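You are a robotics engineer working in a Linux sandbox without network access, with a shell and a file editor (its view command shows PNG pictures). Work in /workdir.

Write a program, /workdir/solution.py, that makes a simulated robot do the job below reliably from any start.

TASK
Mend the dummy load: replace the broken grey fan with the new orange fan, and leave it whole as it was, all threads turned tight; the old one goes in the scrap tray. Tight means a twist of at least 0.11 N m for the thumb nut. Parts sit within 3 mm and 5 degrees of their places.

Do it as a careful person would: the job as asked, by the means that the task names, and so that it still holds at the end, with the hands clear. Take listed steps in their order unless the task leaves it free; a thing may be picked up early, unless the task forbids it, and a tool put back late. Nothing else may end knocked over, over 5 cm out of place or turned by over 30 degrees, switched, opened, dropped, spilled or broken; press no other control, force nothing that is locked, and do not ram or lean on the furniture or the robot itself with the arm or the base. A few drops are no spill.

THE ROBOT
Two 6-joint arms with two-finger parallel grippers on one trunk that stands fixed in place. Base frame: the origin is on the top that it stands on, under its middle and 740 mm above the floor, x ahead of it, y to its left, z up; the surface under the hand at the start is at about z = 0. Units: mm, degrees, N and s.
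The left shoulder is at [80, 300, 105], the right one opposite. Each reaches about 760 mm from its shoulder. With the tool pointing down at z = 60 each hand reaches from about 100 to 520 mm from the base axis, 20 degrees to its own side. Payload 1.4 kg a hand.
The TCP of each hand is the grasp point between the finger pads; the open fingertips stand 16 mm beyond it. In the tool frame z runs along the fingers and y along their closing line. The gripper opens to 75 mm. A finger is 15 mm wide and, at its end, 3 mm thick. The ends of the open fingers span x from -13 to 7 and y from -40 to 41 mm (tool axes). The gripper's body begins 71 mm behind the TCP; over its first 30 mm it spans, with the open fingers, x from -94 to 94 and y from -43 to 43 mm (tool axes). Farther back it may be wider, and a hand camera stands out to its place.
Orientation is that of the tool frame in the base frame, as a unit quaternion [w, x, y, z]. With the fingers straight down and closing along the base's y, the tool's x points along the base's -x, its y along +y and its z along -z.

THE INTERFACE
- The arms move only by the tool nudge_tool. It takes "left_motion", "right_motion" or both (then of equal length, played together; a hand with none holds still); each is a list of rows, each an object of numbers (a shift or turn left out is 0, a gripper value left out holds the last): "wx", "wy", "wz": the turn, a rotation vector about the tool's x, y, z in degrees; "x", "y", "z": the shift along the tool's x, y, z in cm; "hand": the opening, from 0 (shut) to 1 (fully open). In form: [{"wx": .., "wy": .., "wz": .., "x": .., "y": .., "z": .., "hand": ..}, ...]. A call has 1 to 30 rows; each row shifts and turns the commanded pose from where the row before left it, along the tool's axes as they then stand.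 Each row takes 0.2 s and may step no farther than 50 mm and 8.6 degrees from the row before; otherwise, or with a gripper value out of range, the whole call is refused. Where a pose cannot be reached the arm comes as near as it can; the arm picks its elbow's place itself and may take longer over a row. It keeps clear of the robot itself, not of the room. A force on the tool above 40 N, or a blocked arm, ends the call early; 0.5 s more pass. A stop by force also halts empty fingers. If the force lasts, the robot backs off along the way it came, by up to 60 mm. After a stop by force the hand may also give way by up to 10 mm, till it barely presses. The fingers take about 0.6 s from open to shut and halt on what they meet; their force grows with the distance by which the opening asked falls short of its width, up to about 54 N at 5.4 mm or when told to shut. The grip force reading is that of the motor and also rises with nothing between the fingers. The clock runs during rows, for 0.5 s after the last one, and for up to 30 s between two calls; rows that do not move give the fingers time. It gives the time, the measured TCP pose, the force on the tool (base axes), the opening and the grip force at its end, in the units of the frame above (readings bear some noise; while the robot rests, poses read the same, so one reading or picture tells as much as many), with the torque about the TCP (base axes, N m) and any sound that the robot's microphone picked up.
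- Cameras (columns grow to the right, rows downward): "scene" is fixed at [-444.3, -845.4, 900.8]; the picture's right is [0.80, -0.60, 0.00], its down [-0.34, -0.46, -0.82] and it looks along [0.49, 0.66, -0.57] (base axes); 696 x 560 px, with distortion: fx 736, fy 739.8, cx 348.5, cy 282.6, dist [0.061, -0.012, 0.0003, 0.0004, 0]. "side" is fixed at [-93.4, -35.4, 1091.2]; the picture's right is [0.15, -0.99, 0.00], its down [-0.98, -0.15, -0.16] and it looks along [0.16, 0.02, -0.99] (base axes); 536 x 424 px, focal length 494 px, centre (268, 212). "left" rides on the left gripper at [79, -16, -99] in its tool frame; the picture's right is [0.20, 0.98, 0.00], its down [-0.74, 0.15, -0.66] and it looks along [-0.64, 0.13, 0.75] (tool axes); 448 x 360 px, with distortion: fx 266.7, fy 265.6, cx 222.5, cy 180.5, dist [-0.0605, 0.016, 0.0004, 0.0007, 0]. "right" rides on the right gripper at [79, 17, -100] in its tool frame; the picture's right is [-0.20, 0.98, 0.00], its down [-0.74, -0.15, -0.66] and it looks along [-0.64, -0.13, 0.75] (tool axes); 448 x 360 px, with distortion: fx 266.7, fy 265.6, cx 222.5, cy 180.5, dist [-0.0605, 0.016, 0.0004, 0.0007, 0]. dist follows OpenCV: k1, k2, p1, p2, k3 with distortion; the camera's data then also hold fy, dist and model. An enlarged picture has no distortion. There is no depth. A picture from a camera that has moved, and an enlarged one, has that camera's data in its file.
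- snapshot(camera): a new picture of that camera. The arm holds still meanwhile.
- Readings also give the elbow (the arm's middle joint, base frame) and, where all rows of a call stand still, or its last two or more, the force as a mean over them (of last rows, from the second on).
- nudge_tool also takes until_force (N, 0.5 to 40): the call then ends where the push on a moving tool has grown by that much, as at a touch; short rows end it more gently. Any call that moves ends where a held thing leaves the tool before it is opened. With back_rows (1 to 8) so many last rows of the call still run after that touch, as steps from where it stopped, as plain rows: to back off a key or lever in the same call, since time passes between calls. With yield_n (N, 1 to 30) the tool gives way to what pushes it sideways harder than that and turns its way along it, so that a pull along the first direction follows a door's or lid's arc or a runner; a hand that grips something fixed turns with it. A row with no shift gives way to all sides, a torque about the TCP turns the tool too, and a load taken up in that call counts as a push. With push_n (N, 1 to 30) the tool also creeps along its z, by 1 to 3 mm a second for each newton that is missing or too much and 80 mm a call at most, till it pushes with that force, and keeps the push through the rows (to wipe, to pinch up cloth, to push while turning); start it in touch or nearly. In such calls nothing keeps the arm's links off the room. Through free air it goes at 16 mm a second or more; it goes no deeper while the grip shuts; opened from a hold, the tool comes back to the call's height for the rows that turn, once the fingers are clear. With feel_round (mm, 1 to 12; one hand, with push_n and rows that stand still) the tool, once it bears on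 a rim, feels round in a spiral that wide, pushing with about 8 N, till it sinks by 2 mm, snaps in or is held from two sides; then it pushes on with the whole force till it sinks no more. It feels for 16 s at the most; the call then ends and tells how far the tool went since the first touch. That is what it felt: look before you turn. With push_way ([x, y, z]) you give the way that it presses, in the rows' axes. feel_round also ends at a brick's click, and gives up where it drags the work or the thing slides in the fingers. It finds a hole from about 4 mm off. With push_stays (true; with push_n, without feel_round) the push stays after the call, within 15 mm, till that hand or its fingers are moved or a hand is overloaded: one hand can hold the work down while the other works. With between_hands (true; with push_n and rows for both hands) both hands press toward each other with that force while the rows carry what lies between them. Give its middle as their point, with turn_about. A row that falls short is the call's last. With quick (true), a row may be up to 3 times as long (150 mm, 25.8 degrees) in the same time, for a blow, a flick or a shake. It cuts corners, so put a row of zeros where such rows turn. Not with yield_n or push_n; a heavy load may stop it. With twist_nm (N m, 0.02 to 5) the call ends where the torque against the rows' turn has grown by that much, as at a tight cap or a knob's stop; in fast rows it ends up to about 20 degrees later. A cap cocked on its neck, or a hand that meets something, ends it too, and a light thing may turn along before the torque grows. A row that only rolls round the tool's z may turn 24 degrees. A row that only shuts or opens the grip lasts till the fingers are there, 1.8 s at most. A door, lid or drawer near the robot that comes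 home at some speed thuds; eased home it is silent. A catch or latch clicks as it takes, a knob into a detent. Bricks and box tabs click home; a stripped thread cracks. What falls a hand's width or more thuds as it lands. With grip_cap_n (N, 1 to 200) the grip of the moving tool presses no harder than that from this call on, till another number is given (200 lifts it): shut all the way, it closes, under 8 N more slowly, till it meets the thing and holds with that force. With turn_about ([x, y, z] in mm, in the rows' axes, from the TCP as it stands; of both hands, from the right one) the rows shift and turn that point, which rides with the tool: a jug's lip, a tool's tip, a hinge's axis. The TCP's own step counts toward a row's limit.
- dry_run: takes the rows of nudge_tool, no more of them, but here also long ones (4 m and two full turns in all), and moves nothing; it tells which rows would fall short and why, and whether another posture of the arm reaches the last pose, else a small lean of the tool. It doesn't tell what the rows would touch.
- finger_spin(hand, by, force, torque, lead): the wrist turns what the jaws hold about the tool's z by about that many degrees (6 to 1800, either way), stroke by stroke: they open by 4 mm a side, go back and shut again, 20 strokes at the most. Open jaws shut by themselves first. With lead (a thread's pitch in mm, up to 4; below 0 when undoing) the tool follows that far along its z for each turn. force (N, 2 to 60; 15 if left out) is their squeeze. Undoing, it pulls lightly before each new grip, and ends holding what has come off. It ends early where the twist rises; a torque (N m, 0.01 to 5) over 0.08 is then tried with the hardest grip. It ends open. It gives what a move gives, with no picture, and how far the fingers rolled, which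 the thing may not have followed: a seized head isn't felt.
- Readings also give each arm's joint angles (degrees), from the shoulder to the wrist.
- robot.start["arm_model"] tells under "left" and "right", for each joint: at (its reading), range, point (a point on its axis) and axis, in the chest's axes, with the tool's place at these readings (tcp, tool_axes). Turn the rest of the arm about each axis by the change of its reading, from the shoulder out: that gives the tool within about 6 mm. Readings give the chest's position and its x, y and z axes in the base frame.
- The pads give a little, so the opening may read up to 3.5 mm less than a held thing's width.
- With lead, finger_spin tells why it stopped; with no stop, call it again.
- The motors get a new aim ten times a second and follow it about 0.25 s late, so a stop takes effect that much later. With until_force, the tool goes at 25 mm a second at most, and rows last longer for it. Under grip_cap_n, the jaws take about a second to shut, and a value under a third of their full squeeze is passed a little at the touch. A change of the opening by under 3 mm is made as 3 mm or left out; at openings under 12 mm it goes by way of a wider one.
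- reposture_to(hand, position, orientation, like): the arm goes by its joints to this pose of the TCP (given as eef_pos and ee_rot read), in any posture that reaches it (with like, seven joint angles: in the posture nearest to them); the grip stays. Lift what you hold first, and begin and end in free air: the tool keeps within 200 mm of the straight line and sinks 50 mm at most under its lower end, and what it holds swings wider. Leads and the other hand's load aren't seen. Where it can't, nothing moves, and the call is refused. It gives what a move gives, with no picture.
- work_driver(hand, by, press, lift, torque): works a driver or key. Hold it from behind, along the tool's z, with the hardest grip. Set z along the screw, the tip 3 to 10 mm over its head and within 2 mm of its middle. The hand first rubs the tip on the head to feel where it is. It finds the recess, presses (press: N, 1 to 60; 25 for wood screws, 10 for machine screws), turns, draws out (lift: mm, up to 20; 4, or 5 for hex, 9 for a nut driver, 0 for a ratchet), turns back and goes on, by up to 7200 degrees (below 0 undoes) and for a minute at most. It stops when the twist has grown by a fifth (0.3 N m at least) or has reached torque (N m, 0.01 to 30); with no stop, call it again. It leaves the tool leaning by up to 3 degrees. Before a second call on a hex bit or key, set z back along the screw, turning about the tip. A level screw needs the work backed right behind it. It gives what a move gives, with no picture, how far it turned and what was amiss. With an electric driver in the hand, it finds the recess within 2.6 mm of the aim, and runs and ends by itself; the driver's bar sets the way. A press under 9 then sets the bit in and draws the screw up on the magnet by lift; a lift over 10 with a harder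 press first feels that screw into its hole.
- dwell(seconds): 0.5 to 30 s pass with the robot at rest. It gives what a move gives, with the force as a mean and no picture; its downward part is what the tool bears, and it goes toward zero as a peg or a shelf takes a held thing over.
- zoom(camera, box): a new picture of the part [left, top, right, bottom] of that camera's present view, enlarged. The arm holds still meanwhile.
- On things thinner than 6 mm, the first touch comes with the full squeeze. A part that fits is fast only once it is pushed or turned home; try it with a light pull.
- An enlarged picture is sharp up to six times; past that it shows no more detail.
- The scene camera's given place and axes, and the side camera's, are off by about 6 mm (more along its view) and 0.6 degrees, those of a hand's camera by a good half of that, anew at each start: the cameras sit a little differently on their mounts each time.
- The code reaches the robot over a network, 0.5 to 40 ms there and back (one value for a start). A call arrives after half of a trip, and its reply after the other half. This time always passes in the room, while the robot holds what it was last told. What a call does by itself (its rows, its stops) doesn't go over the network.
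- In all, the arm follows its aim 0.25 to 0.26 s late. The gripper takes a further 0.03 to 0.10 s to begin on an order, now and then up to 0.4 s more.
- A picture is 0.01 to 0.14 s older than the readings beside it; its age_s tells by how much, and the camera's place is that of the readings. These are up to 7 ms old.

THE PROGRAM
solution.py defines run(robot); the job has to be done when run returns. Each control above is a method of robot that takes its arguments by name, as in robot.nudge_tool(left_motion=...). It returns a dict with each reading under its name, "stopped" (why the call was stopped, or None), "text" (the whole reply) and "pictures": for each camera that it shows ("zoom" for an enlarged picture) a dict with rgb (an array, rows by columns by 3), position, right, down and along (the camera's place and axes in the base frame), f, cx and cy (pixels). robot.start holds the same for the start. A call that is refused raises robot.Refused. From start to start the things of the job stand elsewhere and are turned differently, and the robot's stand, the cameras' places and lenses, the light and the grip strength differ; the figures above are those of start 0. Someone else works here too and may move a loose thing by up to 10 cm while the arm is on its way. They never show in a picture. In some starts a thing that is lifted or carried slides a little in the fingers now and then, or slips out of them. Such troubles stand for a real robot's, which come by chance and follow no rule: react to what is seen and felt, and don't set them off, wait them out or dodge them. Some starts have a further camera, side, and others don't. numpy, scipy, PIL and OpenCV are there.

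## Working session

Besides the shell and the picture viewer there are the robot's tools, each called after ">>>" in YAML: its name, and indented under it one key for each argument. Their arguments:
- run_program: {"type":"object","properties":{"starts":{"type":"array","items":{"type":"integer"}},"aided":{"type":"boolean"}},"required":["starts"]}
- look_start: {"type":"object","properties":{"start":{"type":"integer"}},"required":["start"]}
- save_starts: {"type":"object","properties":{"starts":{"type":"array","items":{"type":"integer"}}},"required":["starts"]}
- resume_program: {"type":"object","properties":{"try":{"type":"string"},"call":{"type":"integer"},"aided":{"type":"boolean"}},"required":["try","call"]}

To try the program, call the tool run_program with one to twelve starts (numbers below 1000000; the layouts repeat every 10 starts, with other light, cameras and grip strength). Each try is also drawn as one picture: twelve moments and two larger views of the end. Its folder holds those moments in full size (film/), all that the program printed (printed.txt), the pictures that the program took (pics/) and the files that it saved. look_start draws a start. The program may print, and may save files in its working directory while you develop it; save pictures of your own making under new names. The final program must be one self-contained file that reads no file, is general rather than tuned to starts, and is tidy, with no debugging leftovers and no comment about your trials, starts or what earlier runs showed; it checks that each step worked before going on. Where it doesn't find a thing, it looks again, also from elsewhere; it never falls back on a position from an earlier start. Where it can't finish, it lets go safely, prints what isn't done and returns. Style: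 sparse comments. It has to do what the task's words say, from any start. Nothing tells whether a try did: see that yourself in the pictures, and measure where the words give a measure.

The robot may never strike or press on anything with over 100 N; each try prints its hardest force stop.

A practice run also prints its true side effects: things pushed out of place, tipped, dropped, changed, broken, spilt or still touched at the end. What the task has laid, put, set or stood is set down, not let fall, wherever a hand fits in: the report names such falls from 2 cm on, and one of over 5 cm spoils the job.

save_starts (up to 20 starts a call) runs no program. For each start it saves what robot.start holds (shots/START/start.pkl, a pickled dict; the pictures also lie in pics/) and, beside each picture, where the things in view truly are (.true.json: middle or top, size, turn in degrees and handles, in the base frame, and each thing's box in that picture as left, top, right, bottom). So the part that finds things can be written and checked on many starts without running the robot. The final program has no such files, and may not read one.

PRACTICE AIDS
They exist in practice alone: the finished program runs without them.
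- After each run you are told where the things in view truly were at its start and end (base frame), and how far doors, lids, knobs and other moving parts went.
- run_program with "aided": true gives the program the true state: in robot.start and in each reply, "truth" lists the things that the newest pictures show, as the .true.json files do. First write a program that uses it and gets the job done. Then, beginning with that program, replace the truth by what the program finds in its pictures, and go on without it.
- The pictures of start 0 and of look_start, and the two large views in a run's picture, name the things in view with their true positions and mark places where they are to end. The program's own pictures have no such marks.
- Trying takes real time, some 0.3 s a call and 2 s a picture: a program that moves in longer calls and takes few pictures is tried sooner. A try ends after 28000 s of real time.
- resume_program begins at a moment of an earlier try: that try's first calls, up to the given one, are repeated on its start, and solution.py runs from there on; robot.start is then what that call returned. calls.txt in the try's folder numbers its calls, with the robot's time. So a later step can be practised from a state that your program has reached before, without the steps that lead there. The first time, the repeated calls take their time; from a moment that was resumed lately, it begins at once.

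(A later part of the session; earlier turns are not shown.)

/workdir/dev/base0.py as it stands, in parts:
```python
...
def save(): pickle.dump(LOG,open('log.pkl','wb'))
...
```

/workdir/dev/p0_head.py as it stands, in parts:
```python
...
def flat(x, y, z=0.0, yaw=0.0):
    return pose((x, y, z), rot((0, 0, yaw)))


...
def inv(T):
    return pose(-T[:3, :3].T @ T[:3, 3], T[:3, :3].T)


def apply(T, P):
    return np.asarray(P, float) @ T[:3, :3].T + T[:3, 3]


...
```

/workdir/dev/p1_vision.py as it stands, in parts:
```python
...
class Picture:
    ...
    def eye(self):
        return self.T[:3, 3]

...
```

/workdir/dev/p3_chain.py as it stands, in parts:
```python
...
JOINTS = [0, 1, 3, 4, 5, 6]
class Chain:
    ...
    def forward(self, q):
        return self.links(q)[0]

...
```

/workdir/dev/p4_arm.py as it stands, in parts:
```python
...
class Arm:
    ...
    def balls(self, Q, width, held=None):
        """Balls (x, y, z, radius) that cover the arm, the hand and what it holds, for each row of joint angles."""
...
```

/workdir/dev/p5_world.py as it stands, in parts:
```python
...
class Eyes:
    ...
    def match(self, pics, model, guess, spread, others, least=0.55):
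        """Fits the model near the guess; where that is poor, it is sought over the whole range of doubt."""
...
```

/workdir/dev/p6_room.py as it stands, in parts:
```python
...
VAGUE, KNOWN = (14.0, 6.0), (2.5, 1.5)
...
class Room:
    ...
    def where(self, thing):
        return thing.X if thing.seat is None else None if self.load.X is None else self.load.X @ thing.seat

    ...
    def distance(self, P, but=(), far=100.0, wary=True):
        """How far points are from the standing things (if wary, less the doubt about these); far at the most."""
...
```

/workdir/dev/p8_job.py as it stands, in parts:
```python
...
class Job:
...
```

```bash
cd /workdir; for s in 1 3 8 9; do grep crept runs/024_start$s/moves.txt | awk '{printf "%.1f ",$2}' | cut -c1-700; echo; echo; done; dev/log 024_start8 1 40
```

```text
0.5 0.5 0.4 0.6 0.6 0.6 0.6 0.6 0.7 0.8 0.8 0.7 0.4 0.5 0.6 0.6 0.6 0.7 0.5 0.5 0.3 0.3 0.3 0.1 0.4 0.2 0.4 0.3 0.3 0.4 0.3 0.3 0.3 0.3 0.3 0.1 0.3 0.3 0.4 0.3 0.5 0.5 0.5 0.2 0.5 0.4 0.5 0.4 0.4 0.3 0.4 0.4 0.4 0.3 0.3 0.3 0.5 


0.6 0.6 0.4 0.4 0.5 0.5 0.6 0.4 0.6 0.6 0.9 0.8 0.9 0.9 0.7 0.5 1.1 1.0 1.1 1.0 0.4 0.5 0.4 0.5 0.5 0.4 0.4 0.9 0.4 0.5 0.4 0.4 0.2 0.4 0.5 0.7 0.2 0.6 0.5 0.9 0.7 0.6 0.4 0.5 0.4 0.4 0.6 0.4 0.8 0.7 0.6 1.1 1.0 1.2 1.1 1.1 1.1 1.0 1.1 1.0 1.0 0.8 0.8 0.4 0.6 0.4 0.6 0.7 0.6 0.7 0.6 0.6 0.6 0.4 0.4 0.2 0.7 0.7 0.6 0.6 0.9 0.6 0.5 0.4 0.4 0.6 0.4 0.7 0.6 0.3 0.5 0.8 0.8 0.8 0.8 0.4 0.2 0.5 0.6 0.6 0.9 0.8 0.7 0.8 0.7 0.8 0.8 0.7 0.4 


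0.5 0.5 0.6 0.3 1.2 1.2 1.2 1.2 1.2 1.2 1.0 0.8 0.8 0.9 0.8 0.9 0.8 0.8 1.0 0.9 1.1 1.1 1.1 1.0 1.1 1.1 1.1 1.1 1.2 1.3 1.2 1.1 1.0 0.9 0.8 1.1 1.0 0.9 0.9 1.1 0.9 0.9 1.0 0.8 1.0 1.0 1.1 1.2 1.1 0.8 0.8 0.9 0.8 1.0 1.0 1.1 0.8 1.1 1.1 1.0 1.1 1.3 1.2 1.2 1.0 0.8 0.9 0.8 1.1 1.1 1.1 0.8 0.9 0.8 0.9 0.9 1.2 1.2 1.2 1.1 1.0 0.8 0.9 0.7 0.6 0.7 1.0 1.0 0.7 0.8 0.8 0.8 1.1 0.9 1.0 1.1 1.0 1.0 1.2 1.1 0.9 0.9 0.8 1.0 0.7 0.9 1.0 0.9 0.8 1.2 1.2 1.1 0.7 0.7 0.7 0.8 1.0 1.0 1.1 1.0 1.0 1.4 1.4 1.2 1.0 1.1 1.0 0.8 1.2 1.2 1.1 1.1 1.0 1.2 1.0 1.1 0.9 1.0 0.9 0.8 1.0 0.7 0.8 1.0 1.0 0.8 0.9 0.9 1.1 1.1 1.1 1.0 1.0 1.1 0.9 1.0 0.9 0.8 0.8 0.9 0.7 1.1 1.2 1.1 


0.3 0.3 0.3 0.4 0.5 0.6 0.4 0.6 0.6 0.7 0.7 0.8 0.6 0.8 0.7 0.8 0.7 0.4 0.2 0.2 0.5 0.4 0.8 0.5 0.6 0.6 0.5 0.3 0.3 0.5 0.6 0.2 0.6 0.3 0.5 0.4 0.4 0.5 0.4 0.4 0.3 0.7 0.3 0.6 0.5 1.0 0.8 0.8 0.8 0.8 0.8 0.8 0.8 0.2 0.4 0.3 0.2 0.2 0.1 0.3 1.0 0.3 0.4 0.4 0.3 0.4 0.6 0.5 0.6 0.3 0.2 0.1 0.2 0.6 0.6 0.6 0.6 0.2 0.6 0.4 0.4 0.2 0.3 0.3 0.1 0.3 0.4 0.3 0.3 0.2 0.4 0.4 0.4 0.6 0.5 0.4 0.4 0.4 0.4 0.6 0.4 0.4 0.4 0.3 0.5 0.5 0.5 0.4 0.3 0.5 0.3 0.9 0.8 0.7 0.9 0.9 0.8 0.9 0.5 0.3 0.4 0.2 0.4 0.3 0.2 0.2 0.7 0.3 0.4 0.5 0.6 0.2 0.5 0.7 0.5 0.7 0.7 0.7 0.7 0.7 0.7 0.7 0.8 0.2 0.1 0.2 0.4 0.5 0.5 


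#4 t=12.8 reposture_to right rows=0 p=[305.9, -294.9, 127.7] F=[0.4, -0.8, -0.3] Mz=-0.03 w=75.0 g=0.1
#5 t=13.9 right rows=3 p=[305.8, -295.3, 144.5] F=[-3.6, 0.2, -1.7] Mz=-0.01 w=75.0 g=0.2
 crept 0.4900518433986848
 crept 0.4900518433986848
#8 t=19.4 right rows=24 p=[217.1, -137.0, 137.3] F=[-0.8, -0.6, 1.6] Mz=0.02 w=35.1 g=0.0
 crept 0.5622513493945447
 0009_001_measure share=0.82 n=580 d=[ 1.61 13.89 -0.53 2.28 -0.76 4.2 ] 
 alike 0.8246895807609783 0.7612603639343685
#10 t=21.7 right rows=3 p=[217.8, -122.0, 124.4] F=[0.8, -0.2, 1.8] Mz=0.02 w=35.1 g=0.0
 crept 0.27844970057086577
 0011_002_measure share=0.87 n=534 d=[ 0.98 1.87 -0.71 0.39 -0.09 -0.01] 
#12 t=24.7 right rows=12 {'quick': True} p=[219.6, -121.5, 111.0] F=[0.3, -1.0, 0.9] Mz=0.02 w=35.1 g=0.0
 crept 1.2468566981374145
#14 t=25.7 dwell right rows=0 {'seconds': 0.5} p=[219.6, -121.5, 110.9] F=[-0.4, -0.6, 1.4] Mz=0.03 w=35.1 g=0.1
 crept 1.2468566981374105
#16 t=26.7 dwell right rows=0 {'seconds': 0.5} p=[219.5, -121.5, 110.8] F=[0.2, -0.3, 1.3] Mz=0.0 w=35.1 g=0.1
 crept 1.1584844425757286
#18 t=27.8 dwell right rows=0 {'seconds': 0.5} p=[219.4, -121.5, 110.7] F=[-0.3, -0.4, 1.5] Mz=0.06 w=35.1 g=0.0
 crept 1.1584844425757534
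#20 t=28.8 dwell right rows=0 {'seconds': 0.5} p=[219.4, -121.5, 110.6] F=[0.5, -0.7, 1.5] Mz=0.04 w=35.1 g=0.2
 0020_003_measure share=0.77 n=634 d=[-4.56 1.15 -0.01 -0.21 -0.02 -0.01] 
 crept 1.1584844425757534
#22 t=30.1 dwell right rows=0 {'seconds': 0.5} p=[219.3, -121.6, 110.5] F=[0.2, -0.6, 1.5] Mz=0.05 w=35.1 g=0.1
 crept 1.2080486717125012
#24 t=31.1 dwell right rows=0 {'seconds': 0.5} p=[219.1, -121.6, 110.5] F=[0.6, 0.1, 0.7] Mz=0.01 w=35.1 g=0.1
 crept 0.966945364881535
#26 t=32.2 dwell right rows=0 {'seconds': 0.5} p=[219.0, -121.6, 110.4] F=[0.4, -0.4, 0.8] Mz=0.02 w=35.1 g=0.1
 crept 0.7882327674843156
#28 t=33.2 dwell right rows=0 {'seconds': 0.5} p=[219.0, -121.6, 110.3] F=[-0.5, -0.8, 0.6] Mz=0.01 w=35.1 g=0.0
 0028_004_look_on_load share=0.86 n=92 d=[-0.04 0.13 0.42 -0.05 -0.07 -0.07] 
 nut [-0.09 0.07 0.42 0.01 -0.08 -0.07] [-4.48 0.21 2.79 -0.36 -0.35 -0.1 ]
#29 t=34.2 right rows=2 p=[215.6, -121.9, 113.7] F=[1.7, 1.2, 1.3] Mz=0.05 w=35.1 g=0.1
 grip [-1.09 0.43 -0.67 -0.28 0.23 0.11]
#30 t=35.4 right rows=1 {'grip_cap_n': 200} p=[214.6, -122.3, 113.5] F=[1.2, 0.3, 3.3] Mz=0.03 w=19.2 g=52.3
#31 t=38.7 right rows=14 {'quick': True, 'twist_nm': 0.5} p=[215.2, -117.0, 113.5] F=[1.2, 0.7, 1.8] Mz=0.0 w=19.2 g=52.3
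#32 t=39.6 right rows=1 p=[213.8, -119.0, 112.4] F=[0.9, 2.2, -0.2] Mz=-0.04 w=35.4 g=0.1
#33 t=43.7 right rows=18 {'quick': True} p=[214.4, -120.9, 114.6] F=[1.0, 0.9, 0.8] Mz=0.02 w=35.4 g=0.1
#34 t=44.6 right rows=2 p=[214.6, -121.4, 110.9] F=[0.1, 0.2, -0.2] Mz=0.0 w=35.4 g=0.1
#35 t=45.6 right rows=2 p=[214.6, -120.9, 114.2] F=[2.1, 1.2, 1.6] Mz=0.0 w=35.4 g=0.1
 grip [-0.19 -0.43 -1.21 -0.06 0.38 -0.56]
#36 t=46.9 right rows=1 {'grip_cap_n': 30} p=[214.5, -120.9, 114.1] F=[0.3, -0.3, 2.8] Mz=-0.04 w=19.2 g=30.6
#37 t=50.2 right rows=14 {'quick': True, 'twist_nm': 0.3} p=[216.2, -117.1, 114.2] F=[0.0, 0.7, 2.6] Mz=-0.05 w=19.2 g=30.5
#38 t=51.1 right rows=1 p=[214.0, -119.4, 112.5] F=[0.3, 1.1, 0.0] Mz=-0.02 w=35.1 g=0.0
#39 t=55.2 right rows=18 {'quick': True} p=[215.0, -120.6, 113.5] F=[2.1, 0.7, 1.5] Mz=-0.01 w=35.1 g=0.2
 grip [-0.59 -0.84 -0.33 0.14 0.31 0.07]
#40 t=56.5 right rows=1 {'grip_cap_n': 30} p=[214.6, -121.0, 112.5] F=[0.3, 1.2, 3.0] Mz=0.04 w=19.2 g=30.3
```

```bash
cd /workdir; cat runs/024_start4/printed.txt | cut -c1-1500; dev/log 024_start4 100 150 200 | grep -v -E "crept|dwell"
```

```text
   #64 nudge_tool {} w=34.2 thud

#65 DROP thumb nut at [278. 459.  72.] #65 TROUBLE Lost('the thumb nut is not where it was')
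#72 found k0 [280. 463.  18.] tilt 0 truth [([352.0, 361.0, 88.0], 0), ([281.0, 463.0, 12.0], 0)] #82 OK t=143    #84 nudge_tool {} w=34.0 thud

#85 DROP thumb nut at [278. 457.  83.] #85 TROUBLE Lost('the thumb nut is not where it was')
#92 found k2 [333. 480.  10.] tilt 90 truth [([352.0, 361.0, 88.0], 0), ([337.0, 483.0, 10.0], 90)] #138 TROUBLE Trouble('the fingers do not get round the thumb nut')
#210 TROUBLE Trouble('the fingers do not get round the thumb nut')
#255 TROUBLE Trouble('the fingers do not get round the thumb nut')
   #277 nudge_tool {} w=34.8 stopped in row 4 (left hand): the force on the tool passed its limit at 40 N (the readings are from after the 
#277 TROUBLE Trouble('the arm met something on its way')
#314 TROUBLE Trouble('the fingers do not get round the thumb nut')
#437 OK t=475    #439 nudge_tool {} w=33.6 thud

#440 DROP thumb nut at [278. 457.  66.] #440 TROUBLE Lost('the thumb nut is not where it was')
#449 found k0 [276. 463.  18.] tilt 0 truth [([385.0, 283.0, 88.0], 0), ([277.0, 461.0, 12.0], 0)] #464 OK t=506 
#467 DROP thumb nut at [278. 462.  65.] #467 TROUBLE Lost('the thumb nut is not where it was')
#476 found k0 [273. 458.  18.] tilt 0 truth [([385.0, 283.0, 88.0], 0), ([273.0, 456.0, 12.0], 0)] #493 OK t=537    #495 nudge_tool {} w=34.4 thud

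#496 DROP thumb nut at [280. 461.  68.] #496 TROUBLE Lost('the thumb nut is not where it was')
#503 found k0 [282. 462.  18.] tilt 0 truth [([385.0, 283.0, 88.0], 0), ([282.0, 460.0, 12.0], 0)] #520 OK t=568 wall 1193
#101 t=164.7 left rows=1 {'grip_cap_n': 40} p=[332.0, 476.7, 19.7] F=[-1.0, 0.0, 2.7] Mz=-0.01 w=19.2 g=34.7
#102 t=166.9 left rows=8 p=[331.1, 476.6, 57.0] F=[0.1, -0.6, -2.6] Mz=0.03 w=19.2 g=34.4
 0103_017_in_hand share=0.89 n=71 d=[ 0.38 0.37 -0.32 -0.08 0.1 -0.22] 
#104 t=171.2 left rows=18 p=[277.3, 475.2, 57.1] F=[2.7, 1.6, 0.3] Mz=-0.03 w=19.2 g=34.5
 0105_018_in_hand share=0.90 n=72 d=[-0.12 0.01 -0.14 -0.02 0.01 0.06] 
 bare 24 0
#107 t=172.9 left rows=5 p=[279.1, 474.6, 25.3] F=[0.3, -0.5, 1.1] Mz=-0.01 w=19.2 g=34.4
#108 t=174.2 left rows=4 p=[277.3, 475.4, 19.8] F=[-0.1, 0.1, 7.2] Mz=0.05 w=19.2 g=34.7
#109 t=175.0 reposture_to left rows=0 p=[277.9, 474.7, 20.0] F=[-0.8, 0.3, 3.9] Mz=-0.01 w=19.2 g=34.3
#110 t=175.9 left rows=1 p=[277.8, 474.8, 20.1] F=[-0.6, -0.1, 0.5] Mz=0.04 w=35.2 g=0.0
#111 t=177.3 left rows=4 p=[278.2, 474.1, 53.5] F=[0.7, -0.7, -2.5] Mz=0.02 w=35.2 g=0.0
 0112_019_measure share=0.82 n=119 d=[-0.12 -0.4 1.52 -0.12 0.79 0.21] 
#113 t=184.3 left rows=30 p=[251.9, 448.3, 80.1] F=[-2.9, -1.4, -0.7] Mz=0.03 w=35.2 g=0.1
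#114 t=189.0 left rows=21 p=[283.6, 473.4, 58.7] F=[-0.2, -0.6, -0.3] Mz=0.03 w=35.2 g=0.1
 0122_020_measure share=0.64 n=90 d=[-0.8 -3. 0.53 0.08 0.75 -0.52] 
#123 t=194.5 left rows=3 p=[282.3, 471.6, 42.3] F=[0.4, 0.8, 0.6] Mz=0.02 w=35.2 g=0.0
 0126_021_measure share=0.65 n=90 d=[ 0.13 -0.35 0.43 -0.13 0.2 -0.06] 
#127 t=197.0 left rows=4 p=[282.3, 472.4, 26.6] F=[2.3, 1.6, 7.7] Mz=0.31 w=35.2 g=0.0
 0130_022_measure share=0.59 n=106 d=[ 0.2 -0.06 -0.06 -1.18 -1.6 -0.02] 
#131 t=199.1 left rows=2 p=[281.5, 473.7, 24.6] F=[2.7, 1.4, 4.3] Mz=0.08 w=35.2 g=0.1
#132 t=200.0 left rows=2 p=[281.4, 472.9, 23.6] F=[-0.9, 0.8, 5.9] Mz=-0.01 w=35.2 g=0.1
 0133_023_measure share=0.73 n=88 d=[-1.06 0.67 -0.38 0.53 0.03 0.74] 
#134 t=201.1 left rows=2 p=[281.5, 471.8, 25.3] F=[0.3, 1.8, 9.3] Mz=0.1 w=35.2 g=0.0
#135 t=202.0 left rows=2 p=[281.3, 471.7, 25.3] F=[-1.5, 0.8, 9.8] Mz=0.04 w=35.2 g=0.1
 0136_024_measure share=0.68 n=87 d=[ 0.58 -0.43 -0.52 1.06 0.75 -0.11] 
#137 t=203.1 left rows=2 p=[282.2, 471.3, 28.4] F=[-3.6, -0.5, 8.7] Mz=-0.04 w=35.2 g=0.3
#138 t=204.0 left rows=2 p=[281.7, 470.8, 28.8] F=[0.9, 2.2, 12.0] Mz=0.08 w=35.2 g=0.1
 TROUBLE Trouble('the fingers do not get round the thumb nut') Traceback (most recent call last):
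 dum[332,331,41]y-169t0 ora[140,47,13]y89t0 fan[332,331,81]y-169t0 thu[352,361,88]y-169t0 thu[273,477,10]y-121t90 gre[332,335,61]y-169t0 scr[446,518,14]y-133t0
#139 t=205.6 left rows=1 p=[281.4, 471.6, 30.4] F=[0.3, 0.1, 0.0] Mz=-0.02 w=45.2 g=0.0
#140 t=206.9 left rows=4 p=[280.6, 470.3, 62.8] F=[-0.1, 0.3, -1.5] Mz=-0.03 w=45.2 g=0.0
#141 t=214.3 left rows=30 p=[263.9, 439.3, 44.0] F=[3.8, 1.0, 0.8] Mz=-0.01 w=35.2 g=0.2
#142 t=218.0 left rows=16 p=[278.6, 470.0, 54.7] F=[2.4, 1.3, 0.5] Mz=-0.05 w=35.2 g=0.1
 0143_025_measure share=0.83 n=118 d=[1.4 3.83 1.52 0.72 0.21 0.14] 
#144 t=219.3 left rows=3 p=[278.5, 472.4, 36.7] F=[-0.9, -0.6, 1.2] Mz=0.04 w=35.2 g=0.1
 0145_026_measure share=0.85 n=117 d=[-0.17 -0.41 0.99 0.24 0.45 -0.08] 
#146 t=220.4 left rows=2 p=[275.3, 472.7, 39.8] F=[-1.3, -2.4, -1.5] Mz=0.0 w=35.2 g=0.0
#147 t=221.4 left rows=2 p=[281.4, 475.9, 41.4] F=[1.2, -0.3, -1.6] Mz=-0.04 w=35.2 g=0.1
#148 t=222.7 left rows=4 p=[273.6, 471.0, 16.8] F=[-0.4, 0.3, 5.9] Mz=0.11 w=35.2 g=0.0
 0149_027_measure share=0.86 n=114 d=[-0.36 0.22 0.24 -0.38 1.08 -0.06] 
#150 t=223.8 left rows=2 p=[273.9, 471.5, 17.2] F=[-2.7, -4.1, 3.4] Mz=0.04 w=35.0 g=0.1
```

```bash
cd /workdir; dev/log 024_start4 150 440 200 | grep -v -E "crept|dwell|_measure|rows=[12] p" | cut -c1-170 | head -120; ls runs/024_start4/fits | head -0
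```

```text
#163 t=232.8 left rows=1 {'grip_cap_n': 40} p=[279.0, 474.2, 22.1] F=[1.5, 1.0, 0.3] Mz=0.0 w=19.2 g=34.6
#164 t=235.0 left rows=8 p=[278.2, 472.0, 58.8] F=[-0.3, 0.1, -3.0] Mz=0.01 w=19.2 g=34.3
 0165_030_in_hand share=0.90 n=70 d=[-0.34 0.22 -0.38 -0.07 0.14 -0.32] 
#166 t=236.7 left rows=5 p=[279.2, 475.0, 56.5] F=[-1.6, -2.9, -0.8] Mz=0.02 w=19.2 g=34.5
 0167_031_in_hand share=0.90 n=70 d=[-0.06 0.01 -0.08 -0.11 0.07 -0.01] 
 bare 20 0
#169 t=238.1 left rows=4 p=[276.9, 473.5, 22.7] F=[-0.2, -0.1, 2.3] Mz=-0.03 w=19.2 g=34.1
#170 t=239.3 left rows=3 p=[277.4, 472.1, 20.0] F=[-1.2, 1.0, 10.9] Mz=0.06 w=19.2 g=34.2
#171 t=240.0 reposture_to left rows=0 p=[277.3, 472.3, 20.5] F=[-1.2, -0.2, 3.3] Mz=0.01 w=19.2 g=34.2
#173 t=243.2 left rows=4 p=[276.2, 471.2, 57.2] F=[0.8, -0.4, -2.0] Mz=0.01 w=35.2 g=0.1
#175 t=250.2 left rows=30 p=[251.0, 450.3, 51.6] F=[-1.8, -0.3, -1.0] Mz=0.01 w=35.2 g=0.1
#176 t=253.9 left rows=16 p=[281.4, 472.1, 58.2] F=[-2.6, 0.0, 0.5] Mz=0.04 w=35.2 g=0.0
#178 t=255.2 left rows=3 p=[277.6, 469.2, 38.4] F=[0.3, -0.7, 1.8] Mz=0.05 w=35.2 g=0.0
#188 t=261.8 left rows=4 p=[277.0, 468.9, 26.2] F=[1.9, 1.1, 9.8] Mz=0.15 w=35.2 g=0.1
 TROUBLE Trouble('the fingers do not get round the thumb nut') Traceback (most recent call last):
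 dum[332,331,41]y-169t0 ora[140,47,13]y89t0 fan[332,331,81]y-169t0 thu[352,361,88]y-169t0 thu[271,476,10]y-121t90 gre[332,335,61]y-169t0 scr[446,518,14]y-133t0
#212 t=277.6 left rows=4 p=[279.8, 470.8, 60.0] F=[-0.2, -0.3, -1.7] Mz=0.0 w=45.2 g=0.0
#213 t=279.4 left rows=5 p=[279.8, 469.6, 54.2] F=[2.0, 0.1, 0.1] Mz=-0.05 w=35.2 g=0.0
#215 t=280.6 left rows=3 p=[282.5, 471.1, 38.7] F=[-2.6, 0.0, 0.1] Mz=0.03 w=35.2 g=0.0
#226 t=288.2 left rows=4 p=[278.2, 469.2, 24.9] F=[2.2, 0.6, 10.7] Mz=0.19 w=35.2 g=0.1
 TROUBLE Trouble('the fingers do not get round the thumb nut') Traceback (most recent call last):
 dum[332,331,41]y-169t0 ora[140,47,13]y89t0 fan[332,331,81]y-169t0 thu[352,361,88]y-169t0 thu[271,476,10]y-121t90 gre[332,335,61]y-169t0 scr[446,518,14]y-133t0
#257 t=308.1 left rows=4 p=[281.7, 472.9, 60.1] F=[-1.4, -0.7, -1.4] Mz=-0.02 w=45.4 g=0.0
#258 t=309.9 left rows=5 p=[281.3, 470.5, 58.8] F=[1.1, -0.5, -0.8] Mz=0.04 w=34.8 g=0.0
#267 t=315.3 left rows=3 p=[280.4, 473.7, 37.4] F=[-0.6, 0.0, 1.3] Mz=0.04 w=34.8 g=0.0
#277 t=321.7 left rows=4 p=[278.0, 472.2, 27.6] F=[0.1, 0.7, 3.3] Mz=0.15 w=34.8 g=0.0 {'stopped': 'stopped in row 4 (left hand): the force on the tool passed its limit a
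 TROUBLE Trouble('the arm met something on its way') Traceback (most recent call last):
 dum[332,331,41]y-169t0 ora[140,47,13]y89t0 fan[332,331,81]y-169t0 thu[352,361,88]y-169t0 thu[271,476,10]y-121t90 gre[332,335,61]y-169t0 scr[446,518,14]y-133t0
#278 t=322.4 reposture_to left rows=0 p=[278.1, 472.1, 27.7] F=[-1.1, 0.6, 0.9] Mz=0.04 w=34.8 g=0.1
#280 t=324.7 left rows=4 p=[278.4, 472.3, 62.2] F=[-0.2, -0.3, -1.7] Mz=-0.04 w=44.8 g=0.0
#281 t=326.5 left rows=5 p=[281.3, 471.1, 57.9] F=[2.2, 0.4, -0.2] Mz=0.03 w=34.8 g=0.1
#287 t=329.9 left rows=3 p=[280.5, 471.5, 39.2] F=[-0.3, 0.9, 1.0] Mz=-0.01 w=34.8 g=0.1
#291 t=333.2 left rows=4 p=[278.8, 469.8, 26.5] F=[2.9, 1.6, 11.2] Mz=0.25 w=34.8 g=0.1
 TROUBLE Trouble('the fingers do not get round the thumb nut') Traceback (most recent call last):
 dum[332,331,41]y-169t0 ora[140,47,13]y89t0 fan[332,331,81]y-169t0 thu[352,361,88]y-169t0 thu[271,476,10]y-121t90 gre[332,335,61]y-169t0 scr[446,518,14]y-133t0
#316 t=349.6 left rows=4 p=[281.0, 472.6, 61.6] F=[0.3, -0.8, -1.8] Mz=0.01 w=44.8 g=0.1
#317 t=357.1 left rows=30 p=[264.3, 443.0, 48.4] F=[3.4, 2.2, 0.8] Mz=-0.01 w=35.6 g=0.0
#318 t=360.8 left rows=16 p=[277.4, 472.0, 59.6] F=[0.7, 0.9, 0.5] Mz=0.02 w=35.6 g=0.2
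#320 t=362.1 left rows=3 p=[277.0, 473.1, 40.8] F=[0.6, 0.3, 1.2] Mz=0.02 w=35.6 g=0.1
#324 t=365.4 left rows=4 p=[273.1, 473.9, 16.9] F=[-0.8, -0.4, 5.0] Mz=0.03 w=35.4 g=0.1
#340 t=375.1 left rows=1 {'grip_cap_n': 40} p=[275.1, 473.9, 19.6] F=[1.3, 0.2, -0.6] Mz=0.0 w=19.2 g=33.5
#341 t=377.2 left rows=8 p=[273.5, 474.4, 58.0] F=[0.3, -0.1, -1.8] Mz=0.01 w=19.2 g=34.6
 0342_055_in_hand share=0.86 n=73 d=[ 0.25 -0.11 -0.13 -0.12 -0.14 -0.19] 
#343 t=379.0 left rows=5 p=[275.4, 473.5, 53.1] F=[-1.3, -1.9, -0.9] Mz=-0.03 w=19.2 g=34.7
 0344_056_in_hand share=0.88 n=72 d=[ 0.03 -0.02 0.03 -0.09 0.08 -0.08] 
 bare 22 0
#346 t=380.4 left rows=4 p=[275.6, 477.3, 20.5] F=[-0.1, 0.7, 1.6] Mz=0.01 w=19.2 g=34.9
#347 t=381.5 left rows=3 p=[277.6, 476.1, 19.4] F=[1.0, 1.2, 2.0] Mz=0.04 w=19.2 g=34.4
#348 t=382.3 reposture_to left rows=0 p=[277.2, 476.4, 19.3] F=[-0.5, 0.2, 1.2] Mz=0.04 w=19.2 g=34.8
#350 t=384.6 left rows=4 p=[276.8, 476.3, 54.1] F=[-1.1, -0.9, -0.7] Mz=-0.01 w=35.2 g=0.0
#352 t=391.5 left rows=30 p=[249.7, 450.1, 75.6] F=[-3.6, -1.2, -0.4] Mz=0.02 w=35.2 g=0.0
#353 t=396.3 left rows=21 p=[282.6, 477.4, 56.9] F=[1.1, 0.6, 0.7] Mz=0.02 w=35.2 g=0.1
#362 t=401.7 left rows=3 p=[280.6, 474.3, 39.4] F=[-0.8, -0.6, 1.4] Mz=0.02 w=35.2 g=0.0
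#366 t=405.0 left rows=4 p=[282.4, 473.7, 29.2] F=[1.8, 1.3, 11.2] Mz=0.35 w=35.0 g=0.0
#394 t=422.9 left rows=1 {'grip_cap_n': 40} p=[280.6, 471.0, 19.2] F=[-0.2, 0.9, 7.2] Mz=0.08 w=19.6 g=35.2
#395 t=425.0 left rows=8 p=[281.1, 472.4, 56.6] F=[-0.3, 0.2, -1.4] Mz=-0.02 w=19.6 g=35.5
 0396_063_in_hand share=0.57 n=65 d=[-0.77 1.14 0.12 0.31 0.54 0.34] 
#397 t=432.7 left rows=30 p=[225.2, 100.4, 125.7] F=[-0.1, 2.8, -2.5] Mz=-0.02 w=19.6 g=34.8
#398 t=436.2 left rows=15 p=[252.5, 37.9, 60.1] F=[0.3, 0.6, 1.0] Mz=-0.01 w=19.6 g=35.5
 0401_064_in_hand share=0.70 n=61 d=[-0.94 -0.7 0.19 -1.07 1.17 0.15] 
 bare 64 3
#403 t=438.7 left rows=4 p=[250.7, 43.7, 28.3] F=[-0.7, -1.0, 3.0] Mz=-0.01 w=19.6 g=35.3
#404 t=439.9 left rows=3 p=[252.5, 44.2, 27.7] F=[-3.1, -1.3, 8.2] Mz=-0.01 w=19.6 g=34.4
#405 t=440.6 reposture_to left rows=0 p=[252.4, 45.0, 28.4] F=[-1.2, -0.3, 2.1] Mz=-0.01 w=19.6 g=34.8
#407 t=442.9 left rows=4 p=[252.8, 44.2, 61.1] F=[-0.2, -0.3, -1.7] Mz=-0.03 w=34.6 g=0.0
#408 t=448.8 left rows=26 p=[259.1, 44.6, 67.5] F=[-1.8, 2.0, -0.7] Mz=0.05 w=34.6 g=0.1
#410 t=450.2 left rows=3 p=[258.1, 48.8, 51.8] F=[2.0, -2.2, 0.2] Mz=-0.02 w=34.6 g=0.1
#416 t=454.5 left rows=4 p=[256.7, 46.2, 28.1] F=[0.7, 0.4, 1.6] Mz=-0.03 w=34.6 g=0.0
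#433 t=465.2 left rows=1 {'grip_cap_n': 40} p=[257.3, 47.2, 33.3] F=[-0.7, -0.7, 0.8] Mz=0.03 w=19.6 g=35.7
#434 t=467.4 left rows=8 p=[255.2, 47.1, 73.1] F=[0.5, 0.0, -2.0] Mz=-0.02 w=19.6 g=35.3
 0435_070_in_hand share=0.94 n=70 d=[-0.18 -0.31 0. -0.77 0.55 -0.04] 
#436 t=474.2 left rows=30 p=[313.8, 301.8, 131.8] F=[-2.6, -0.3, -1.3] Mz=0.01 w=19.6 g=35.4
#439 t=480.1 left rows=16 p=[275.9, 456.2, 96.8] F=[-0.9, 0.1, 1.2] Mz=-0.03 w=33.6 g=0.1 {'heard': 'thud'}
 TROUBLE Lost('the thumb nut is not where it was') Traceback (most recent call last):
 stopped = self.nudge(rows[i:i + 30], **options)
 print(f'\n#{PROXY.n} DROP {t.name} at {t.X[:3,3].round()}',end=' '); raise Lost(t)
 dum[352,271,41]y155t0 ora[140,47,13]y89t0 fan[352,271,81]y155t0 thu[385,283,88]y155t0 thu[277,461,12]y120t0 gre[353,274,61]y155t0 scr[446,518,14]y-133t0
```

View /workdir/runs/024_start4/film.png

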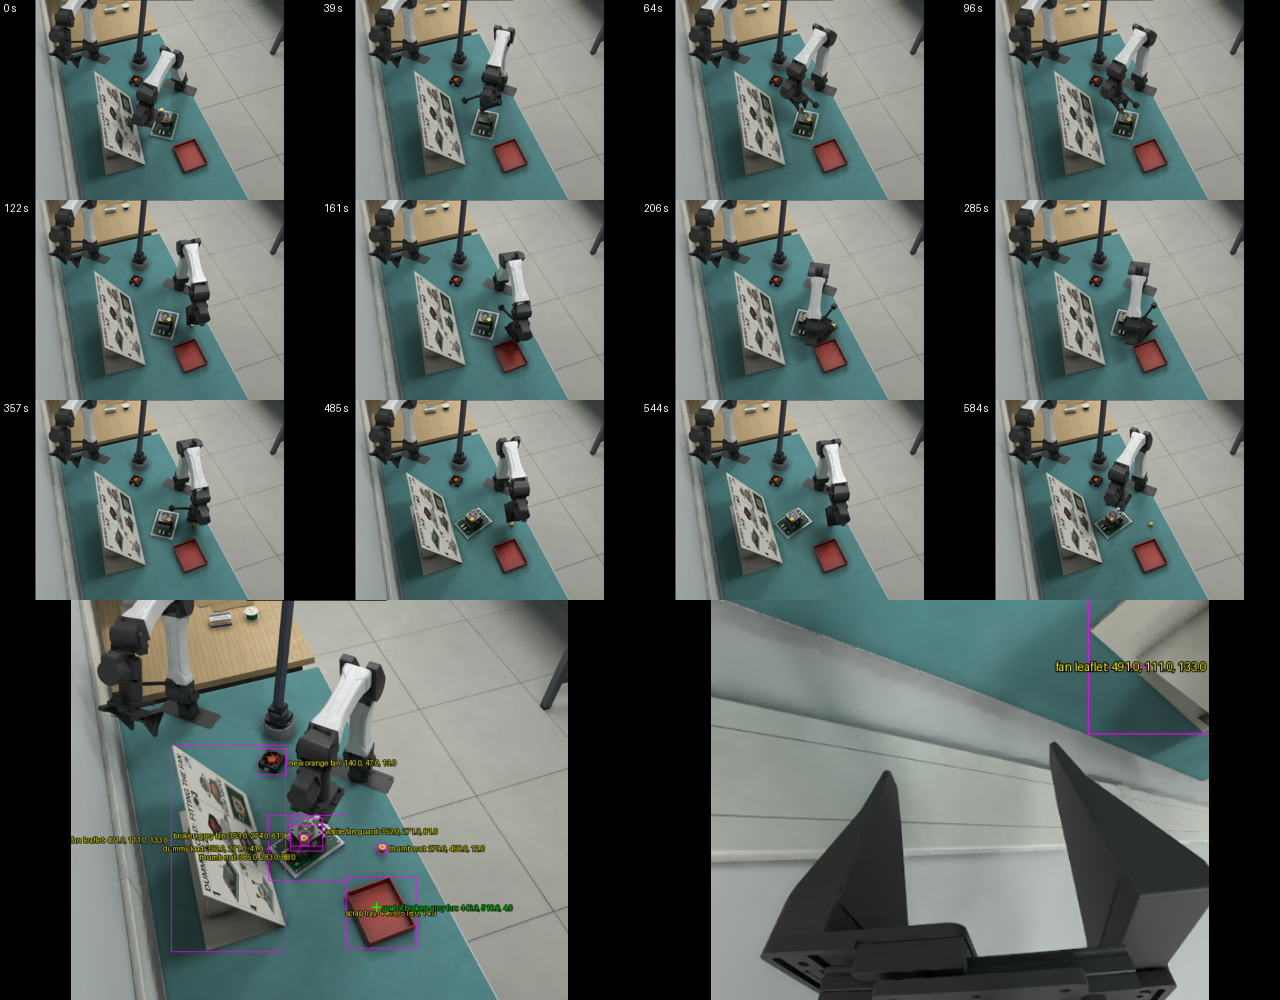

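```bash
cd /workdir; ls runs/024_start4/film; grep -E "^#(127|132|138|188|277|291|366|394|396|397|398) " runs/024_start4/moves.txt | cut -c1-260; python3 - <<'E'
from PIL import Image
import glob
fs=sorted(glob.glob('/workdir/runs/024_start4/film/*'))
print(Image.open(fs[6]).size)
im=Image.open(fs[6]); W,H=im.size
out=Image.new('RGB',(1400,700))
for i,k in enumerate((6,7)):
    out.paste(Image.open(fs[k]).crop((int(W*.42),int(H*.3),int(W*.82),int(H*.8))).resize((700,700),Image.LANCZOS),(700*i,0))
out.save('/workdir/v/a.png')
E
```

```text
00_0s.png
01_39s.png
02_64s.png
03_96s.png
04_122s.png
05_161s.png
06_206s.png
07_285s.png
08_357s.png
09_485s.png
10_544s.png
11_584s.png
#127 t=197.0 nudge_tool left rows=4 {} p=[282.3, 472.4, 26.6] q=[-16.9, 34.0, 0.0, 99.3, 73.8, 116.0, -43.7] F=[2.3, 1.6, 7.7] M=[-0.74, -0.68, 0.31] w=35.2 g=0.0 {}
#132 t=200.0 nudge_tool left rows=2 {} p=[281.4, 472.9, 23.6] q=[-17.5, 32.8, 0.0, 100.8, 71.7, 115.1, -44.5] F=[-0.9, 0.8, 5.9] M=[-0.43, -0.46, -0.01] w=35.2 g=0.1 {}
#138 t=204.0 nudge_tool left rows=2 {} p=[281.7, 470.8, 28.8] q=[-16.4, 34.3, 0.0, 99.2, 74.4, 116.9, -41.7] F=[0.9, 2.2, 12.0] M=[-1.07, -0.88, 0.08] w=35.2 g=0.1 {}
#188 t=261.8 nudge_tool left rows=4 {} p=[277.0, 468.9, 26.2] q=[-16.7, 33.1, 0.0, 101.0, 73.3, 115.7, -43.3] F=[1.9, 1.1, 9.8] M=[-0.82, -0.86, 0.15] w=35.2 g=0.1 {}
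#277 t=321.7 nudge_tool left rows=4 {} p=[278.0, 472.2, 27.6] q=[-17.1, 33.0, 0.0, 100.6, 73.2, 116.3, -43.0] F=[0.1, 0.7, 3.3] M=[-0.35, -0.36, 0.15] w=34.8 g=0.0 {'stopped': 'stopped in row 4 (left hand): the force on the tool passed its limit at 40 N (the r
#291 t=333.2 nudge_tool left rows=4 {} p=[278.8, 469.8, 26.5] q=[-16.6, 33.3, 0.0, 100.7, 73.3, 116.0, -43.7] F=[2.9, 1.6, 11.2] M=[-0.99, -0.94, 0.25] w=34.8 g=0.1 {}
#366 t=405.0 nudge_tool left rows=4 {} p=[282.4, 473.7, 29.2] q=[-17.0, 35.1, 0.0, 97.9, 75.4, 116.7, -42.0] F=[1.8, 1.3, 11.2] M=[-0.95, -0.83, 0.35] w=35.0 g=0.0 {}
#394 t=422.9 nudge_tool left rows=1 {'grip_cap_n': 40} p=[280.6, 471.0, 19.2] q=[-17.9, 31.5, 0.0, 102.5, 69.4, 113.5, -45.1] F=[-0.2, 0.9, 7.2] M=[-0.55, -0.53, 0.08] w=19.6 g=35.2 {}
#397 t=432.7 nudge_tool left rows=30 {} p=[225.2, 100.4, 125.7] q=[61.0, 8.2, 0.0, 97.5, 81.4, 118.2, 53.6] F=[-0.1, 2.8, -2.5] M=[0.02, 0.02, -0.02] w=19.6 g=34.8 {}
#398 t=436.2 nudge_tool left rows=15 {} p=[252.5, 37.9, 60.1] q=[70.3, 19.2, 0.0, 102.7, 70.0, 137.3, 103.7] F=[0.3, 0.6, 1.0] M=[-0.01, 0.05, -0.01] w=19.6 g=35.5 {}
(640, 400)
```

View /workdir/v/a.png

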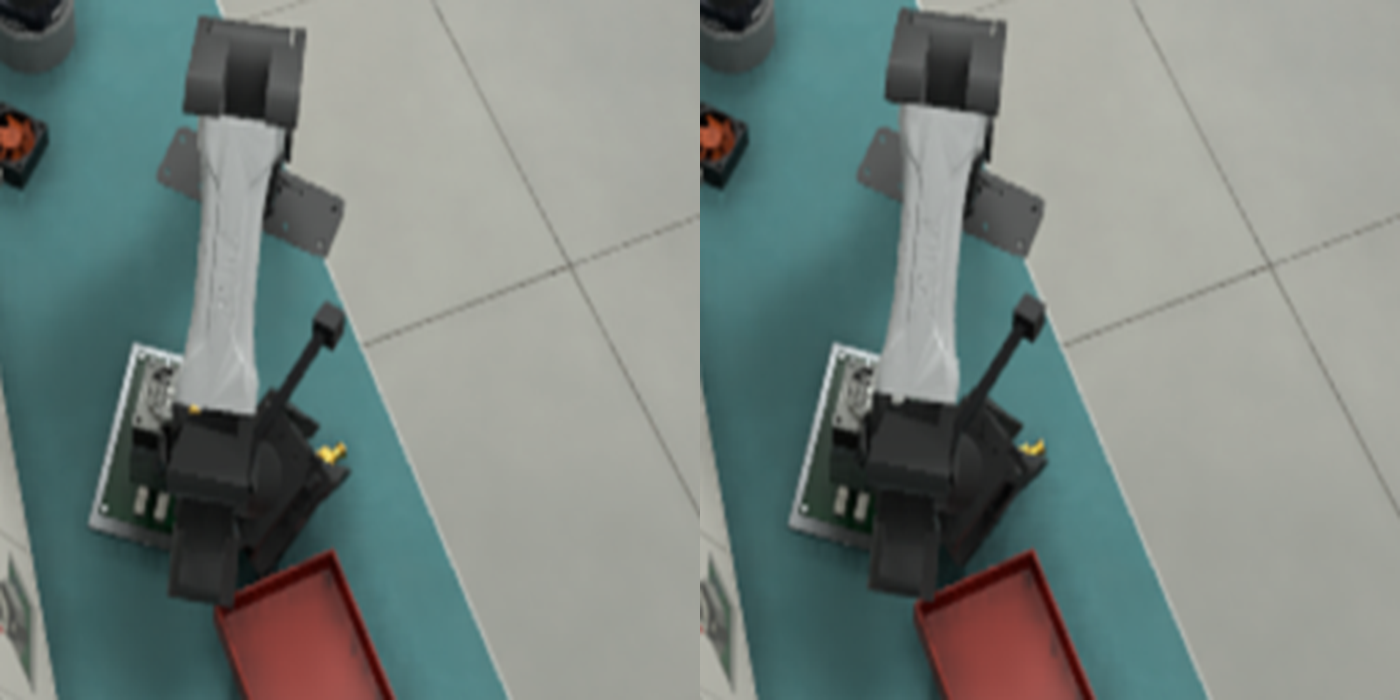

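```bash
cd /workdir; cat dev/mk; cat > dev/t.py <<'E'
import pickle,re
st=pickle.load(open('/workdir/shots/4/start.pkl','rb'))
class R: start=st
j=Job(R()); r=j.room; arm=j.arms[0]
r.load.X=flat(332,331,0,-169); r.load.doubt=KNOWN; r.nuts[0].seat=None; r.tray.X=flat(446,518,0,-133); r.tray.doubt=KNOWN
print([ (r.where(n) if r.where(n) is not None else np.eye(4))[:3,3] for n in r.nuts])
for line in open('/workdir/runs/024_start4/moves.txt'):
    m=re.match(r'#(127|138|188|291|366|394) .*q=(\[.*?\]) F=(\[.*?\]) M=(\[.*?\])',line)
    if m:
        q=np.array(eval(m[2]))[JOINTS]; F=np.array(eval(m[3])); M=np.array(eval(m[4]))
        T=arm.chain.forward(q); p=np.cross(F,M)/(F@F)*1000+T[:3,3]
        for z in (76,88,100):
            c=p+F*(z-p[2])/F[2]; print(m[1],z,c,apply(inv(T),c),end=' | ')
        P,rad=arm.balls(q[None],35); d=r.distance(P,wary=False)[0]-rad; i=d.argmin(); print('clear',d[i],apply(inv(T),P[0,i]),'nut in tool',apply(inv(T),(352,361,100)))
E
dev/mk dev/t.py
```

```text
#!/bin/bash
# usage: dev/mk script.py  -> runs the library parts + util + script
cd /workdir; cat dev/p[0-8]_*.py dev/util.py "$1" > /tmp/run_$$.py; shift; python3 /tmp/run_$$.py "$@"; rm /tmp/run_$$.py
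[array([0., 0., 0.]), array([351.77, 360.31,  76.  ])]
127 76 [384.26 388.24  76.  ] [ -75.84  -17.82 -117.26] | 127 88 [387.85 390.74  88.  ] [ -69.92  -14.18 -127.98] | 127 100 [391.43 393.23 100.  ] [ -64.    -10.55 -138.69] | clear 0.2609967665951558 [-77. -30. -88.] nut in tool [ -52.21  -58.9  -127.89]
138 76 [356.24 391.39  76.  ] [ -54.05  -28.85 -101.79] | 138 88 [357.14 393.59  88.  ] [ -46.34  -26.66 -111.02] | 138 100 [358.04 395.79 100.  ] [ -38.62  -24.47 -120.26] | clear -0.952009064663855 [-77. -30. -88.] nut in tool [ -49.3   -57.21 -128.07]
188 76 [373.33 392.7   76.  ] [ -68.26  -14.72 -112.38] | 188 88 [375.65 394.05  88.  ] [ -62.02  -12.77 -122.8 ] | 188 100 [377.98 395.4  100.  ] [ -55.78  -10.82 -133.21] | clear -1.8492568160195901 [-77. -30. -88.] nut in tool [ -53.81  -53.74 -129.84]
291 76 [373.92 391.49  76.  ] [ -68.4   -16.01 -112.63] | 291 88 [377.03 393.2   88.  ] [ -62.47  -13.31 -123.31] | 291 100 [380.14 394.92 100.  ] [ -56.54  -10.61 -134.  ] | clear -1.846539811043499 [-77. -30. -88.] nut in tool [ -53.27  -54.34 -129.61]
366 76 [365.17 392.89  76.  ] [ -60.05  -27.1  -105.81] | 366 88 [367.1  394.29  88.  ] [ -53.32  -25.2  -115.85] | 366 100 [369.03 395.68 100.  ] [ -46.6  -23.3 -125.9] | clear 2.2789324187451143 [-77. -30. -88.] nut in tool [ -49.95  -61.77 -127.33]
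394 76 [353.01 401.79  76.  ] [ -52.06  -21.97 -100.48] | 394 88 [352.68 403.29  88.  ] [ -44.67  -21.15 -110.02] | 394 100 [352.35 404.79 100.  ] [ -37.28  -20.32 -119.56] | clear 1.499422347206007 [-77. -30. -88.] nut in tool [ -56.89  -57.74 -131.11]
```

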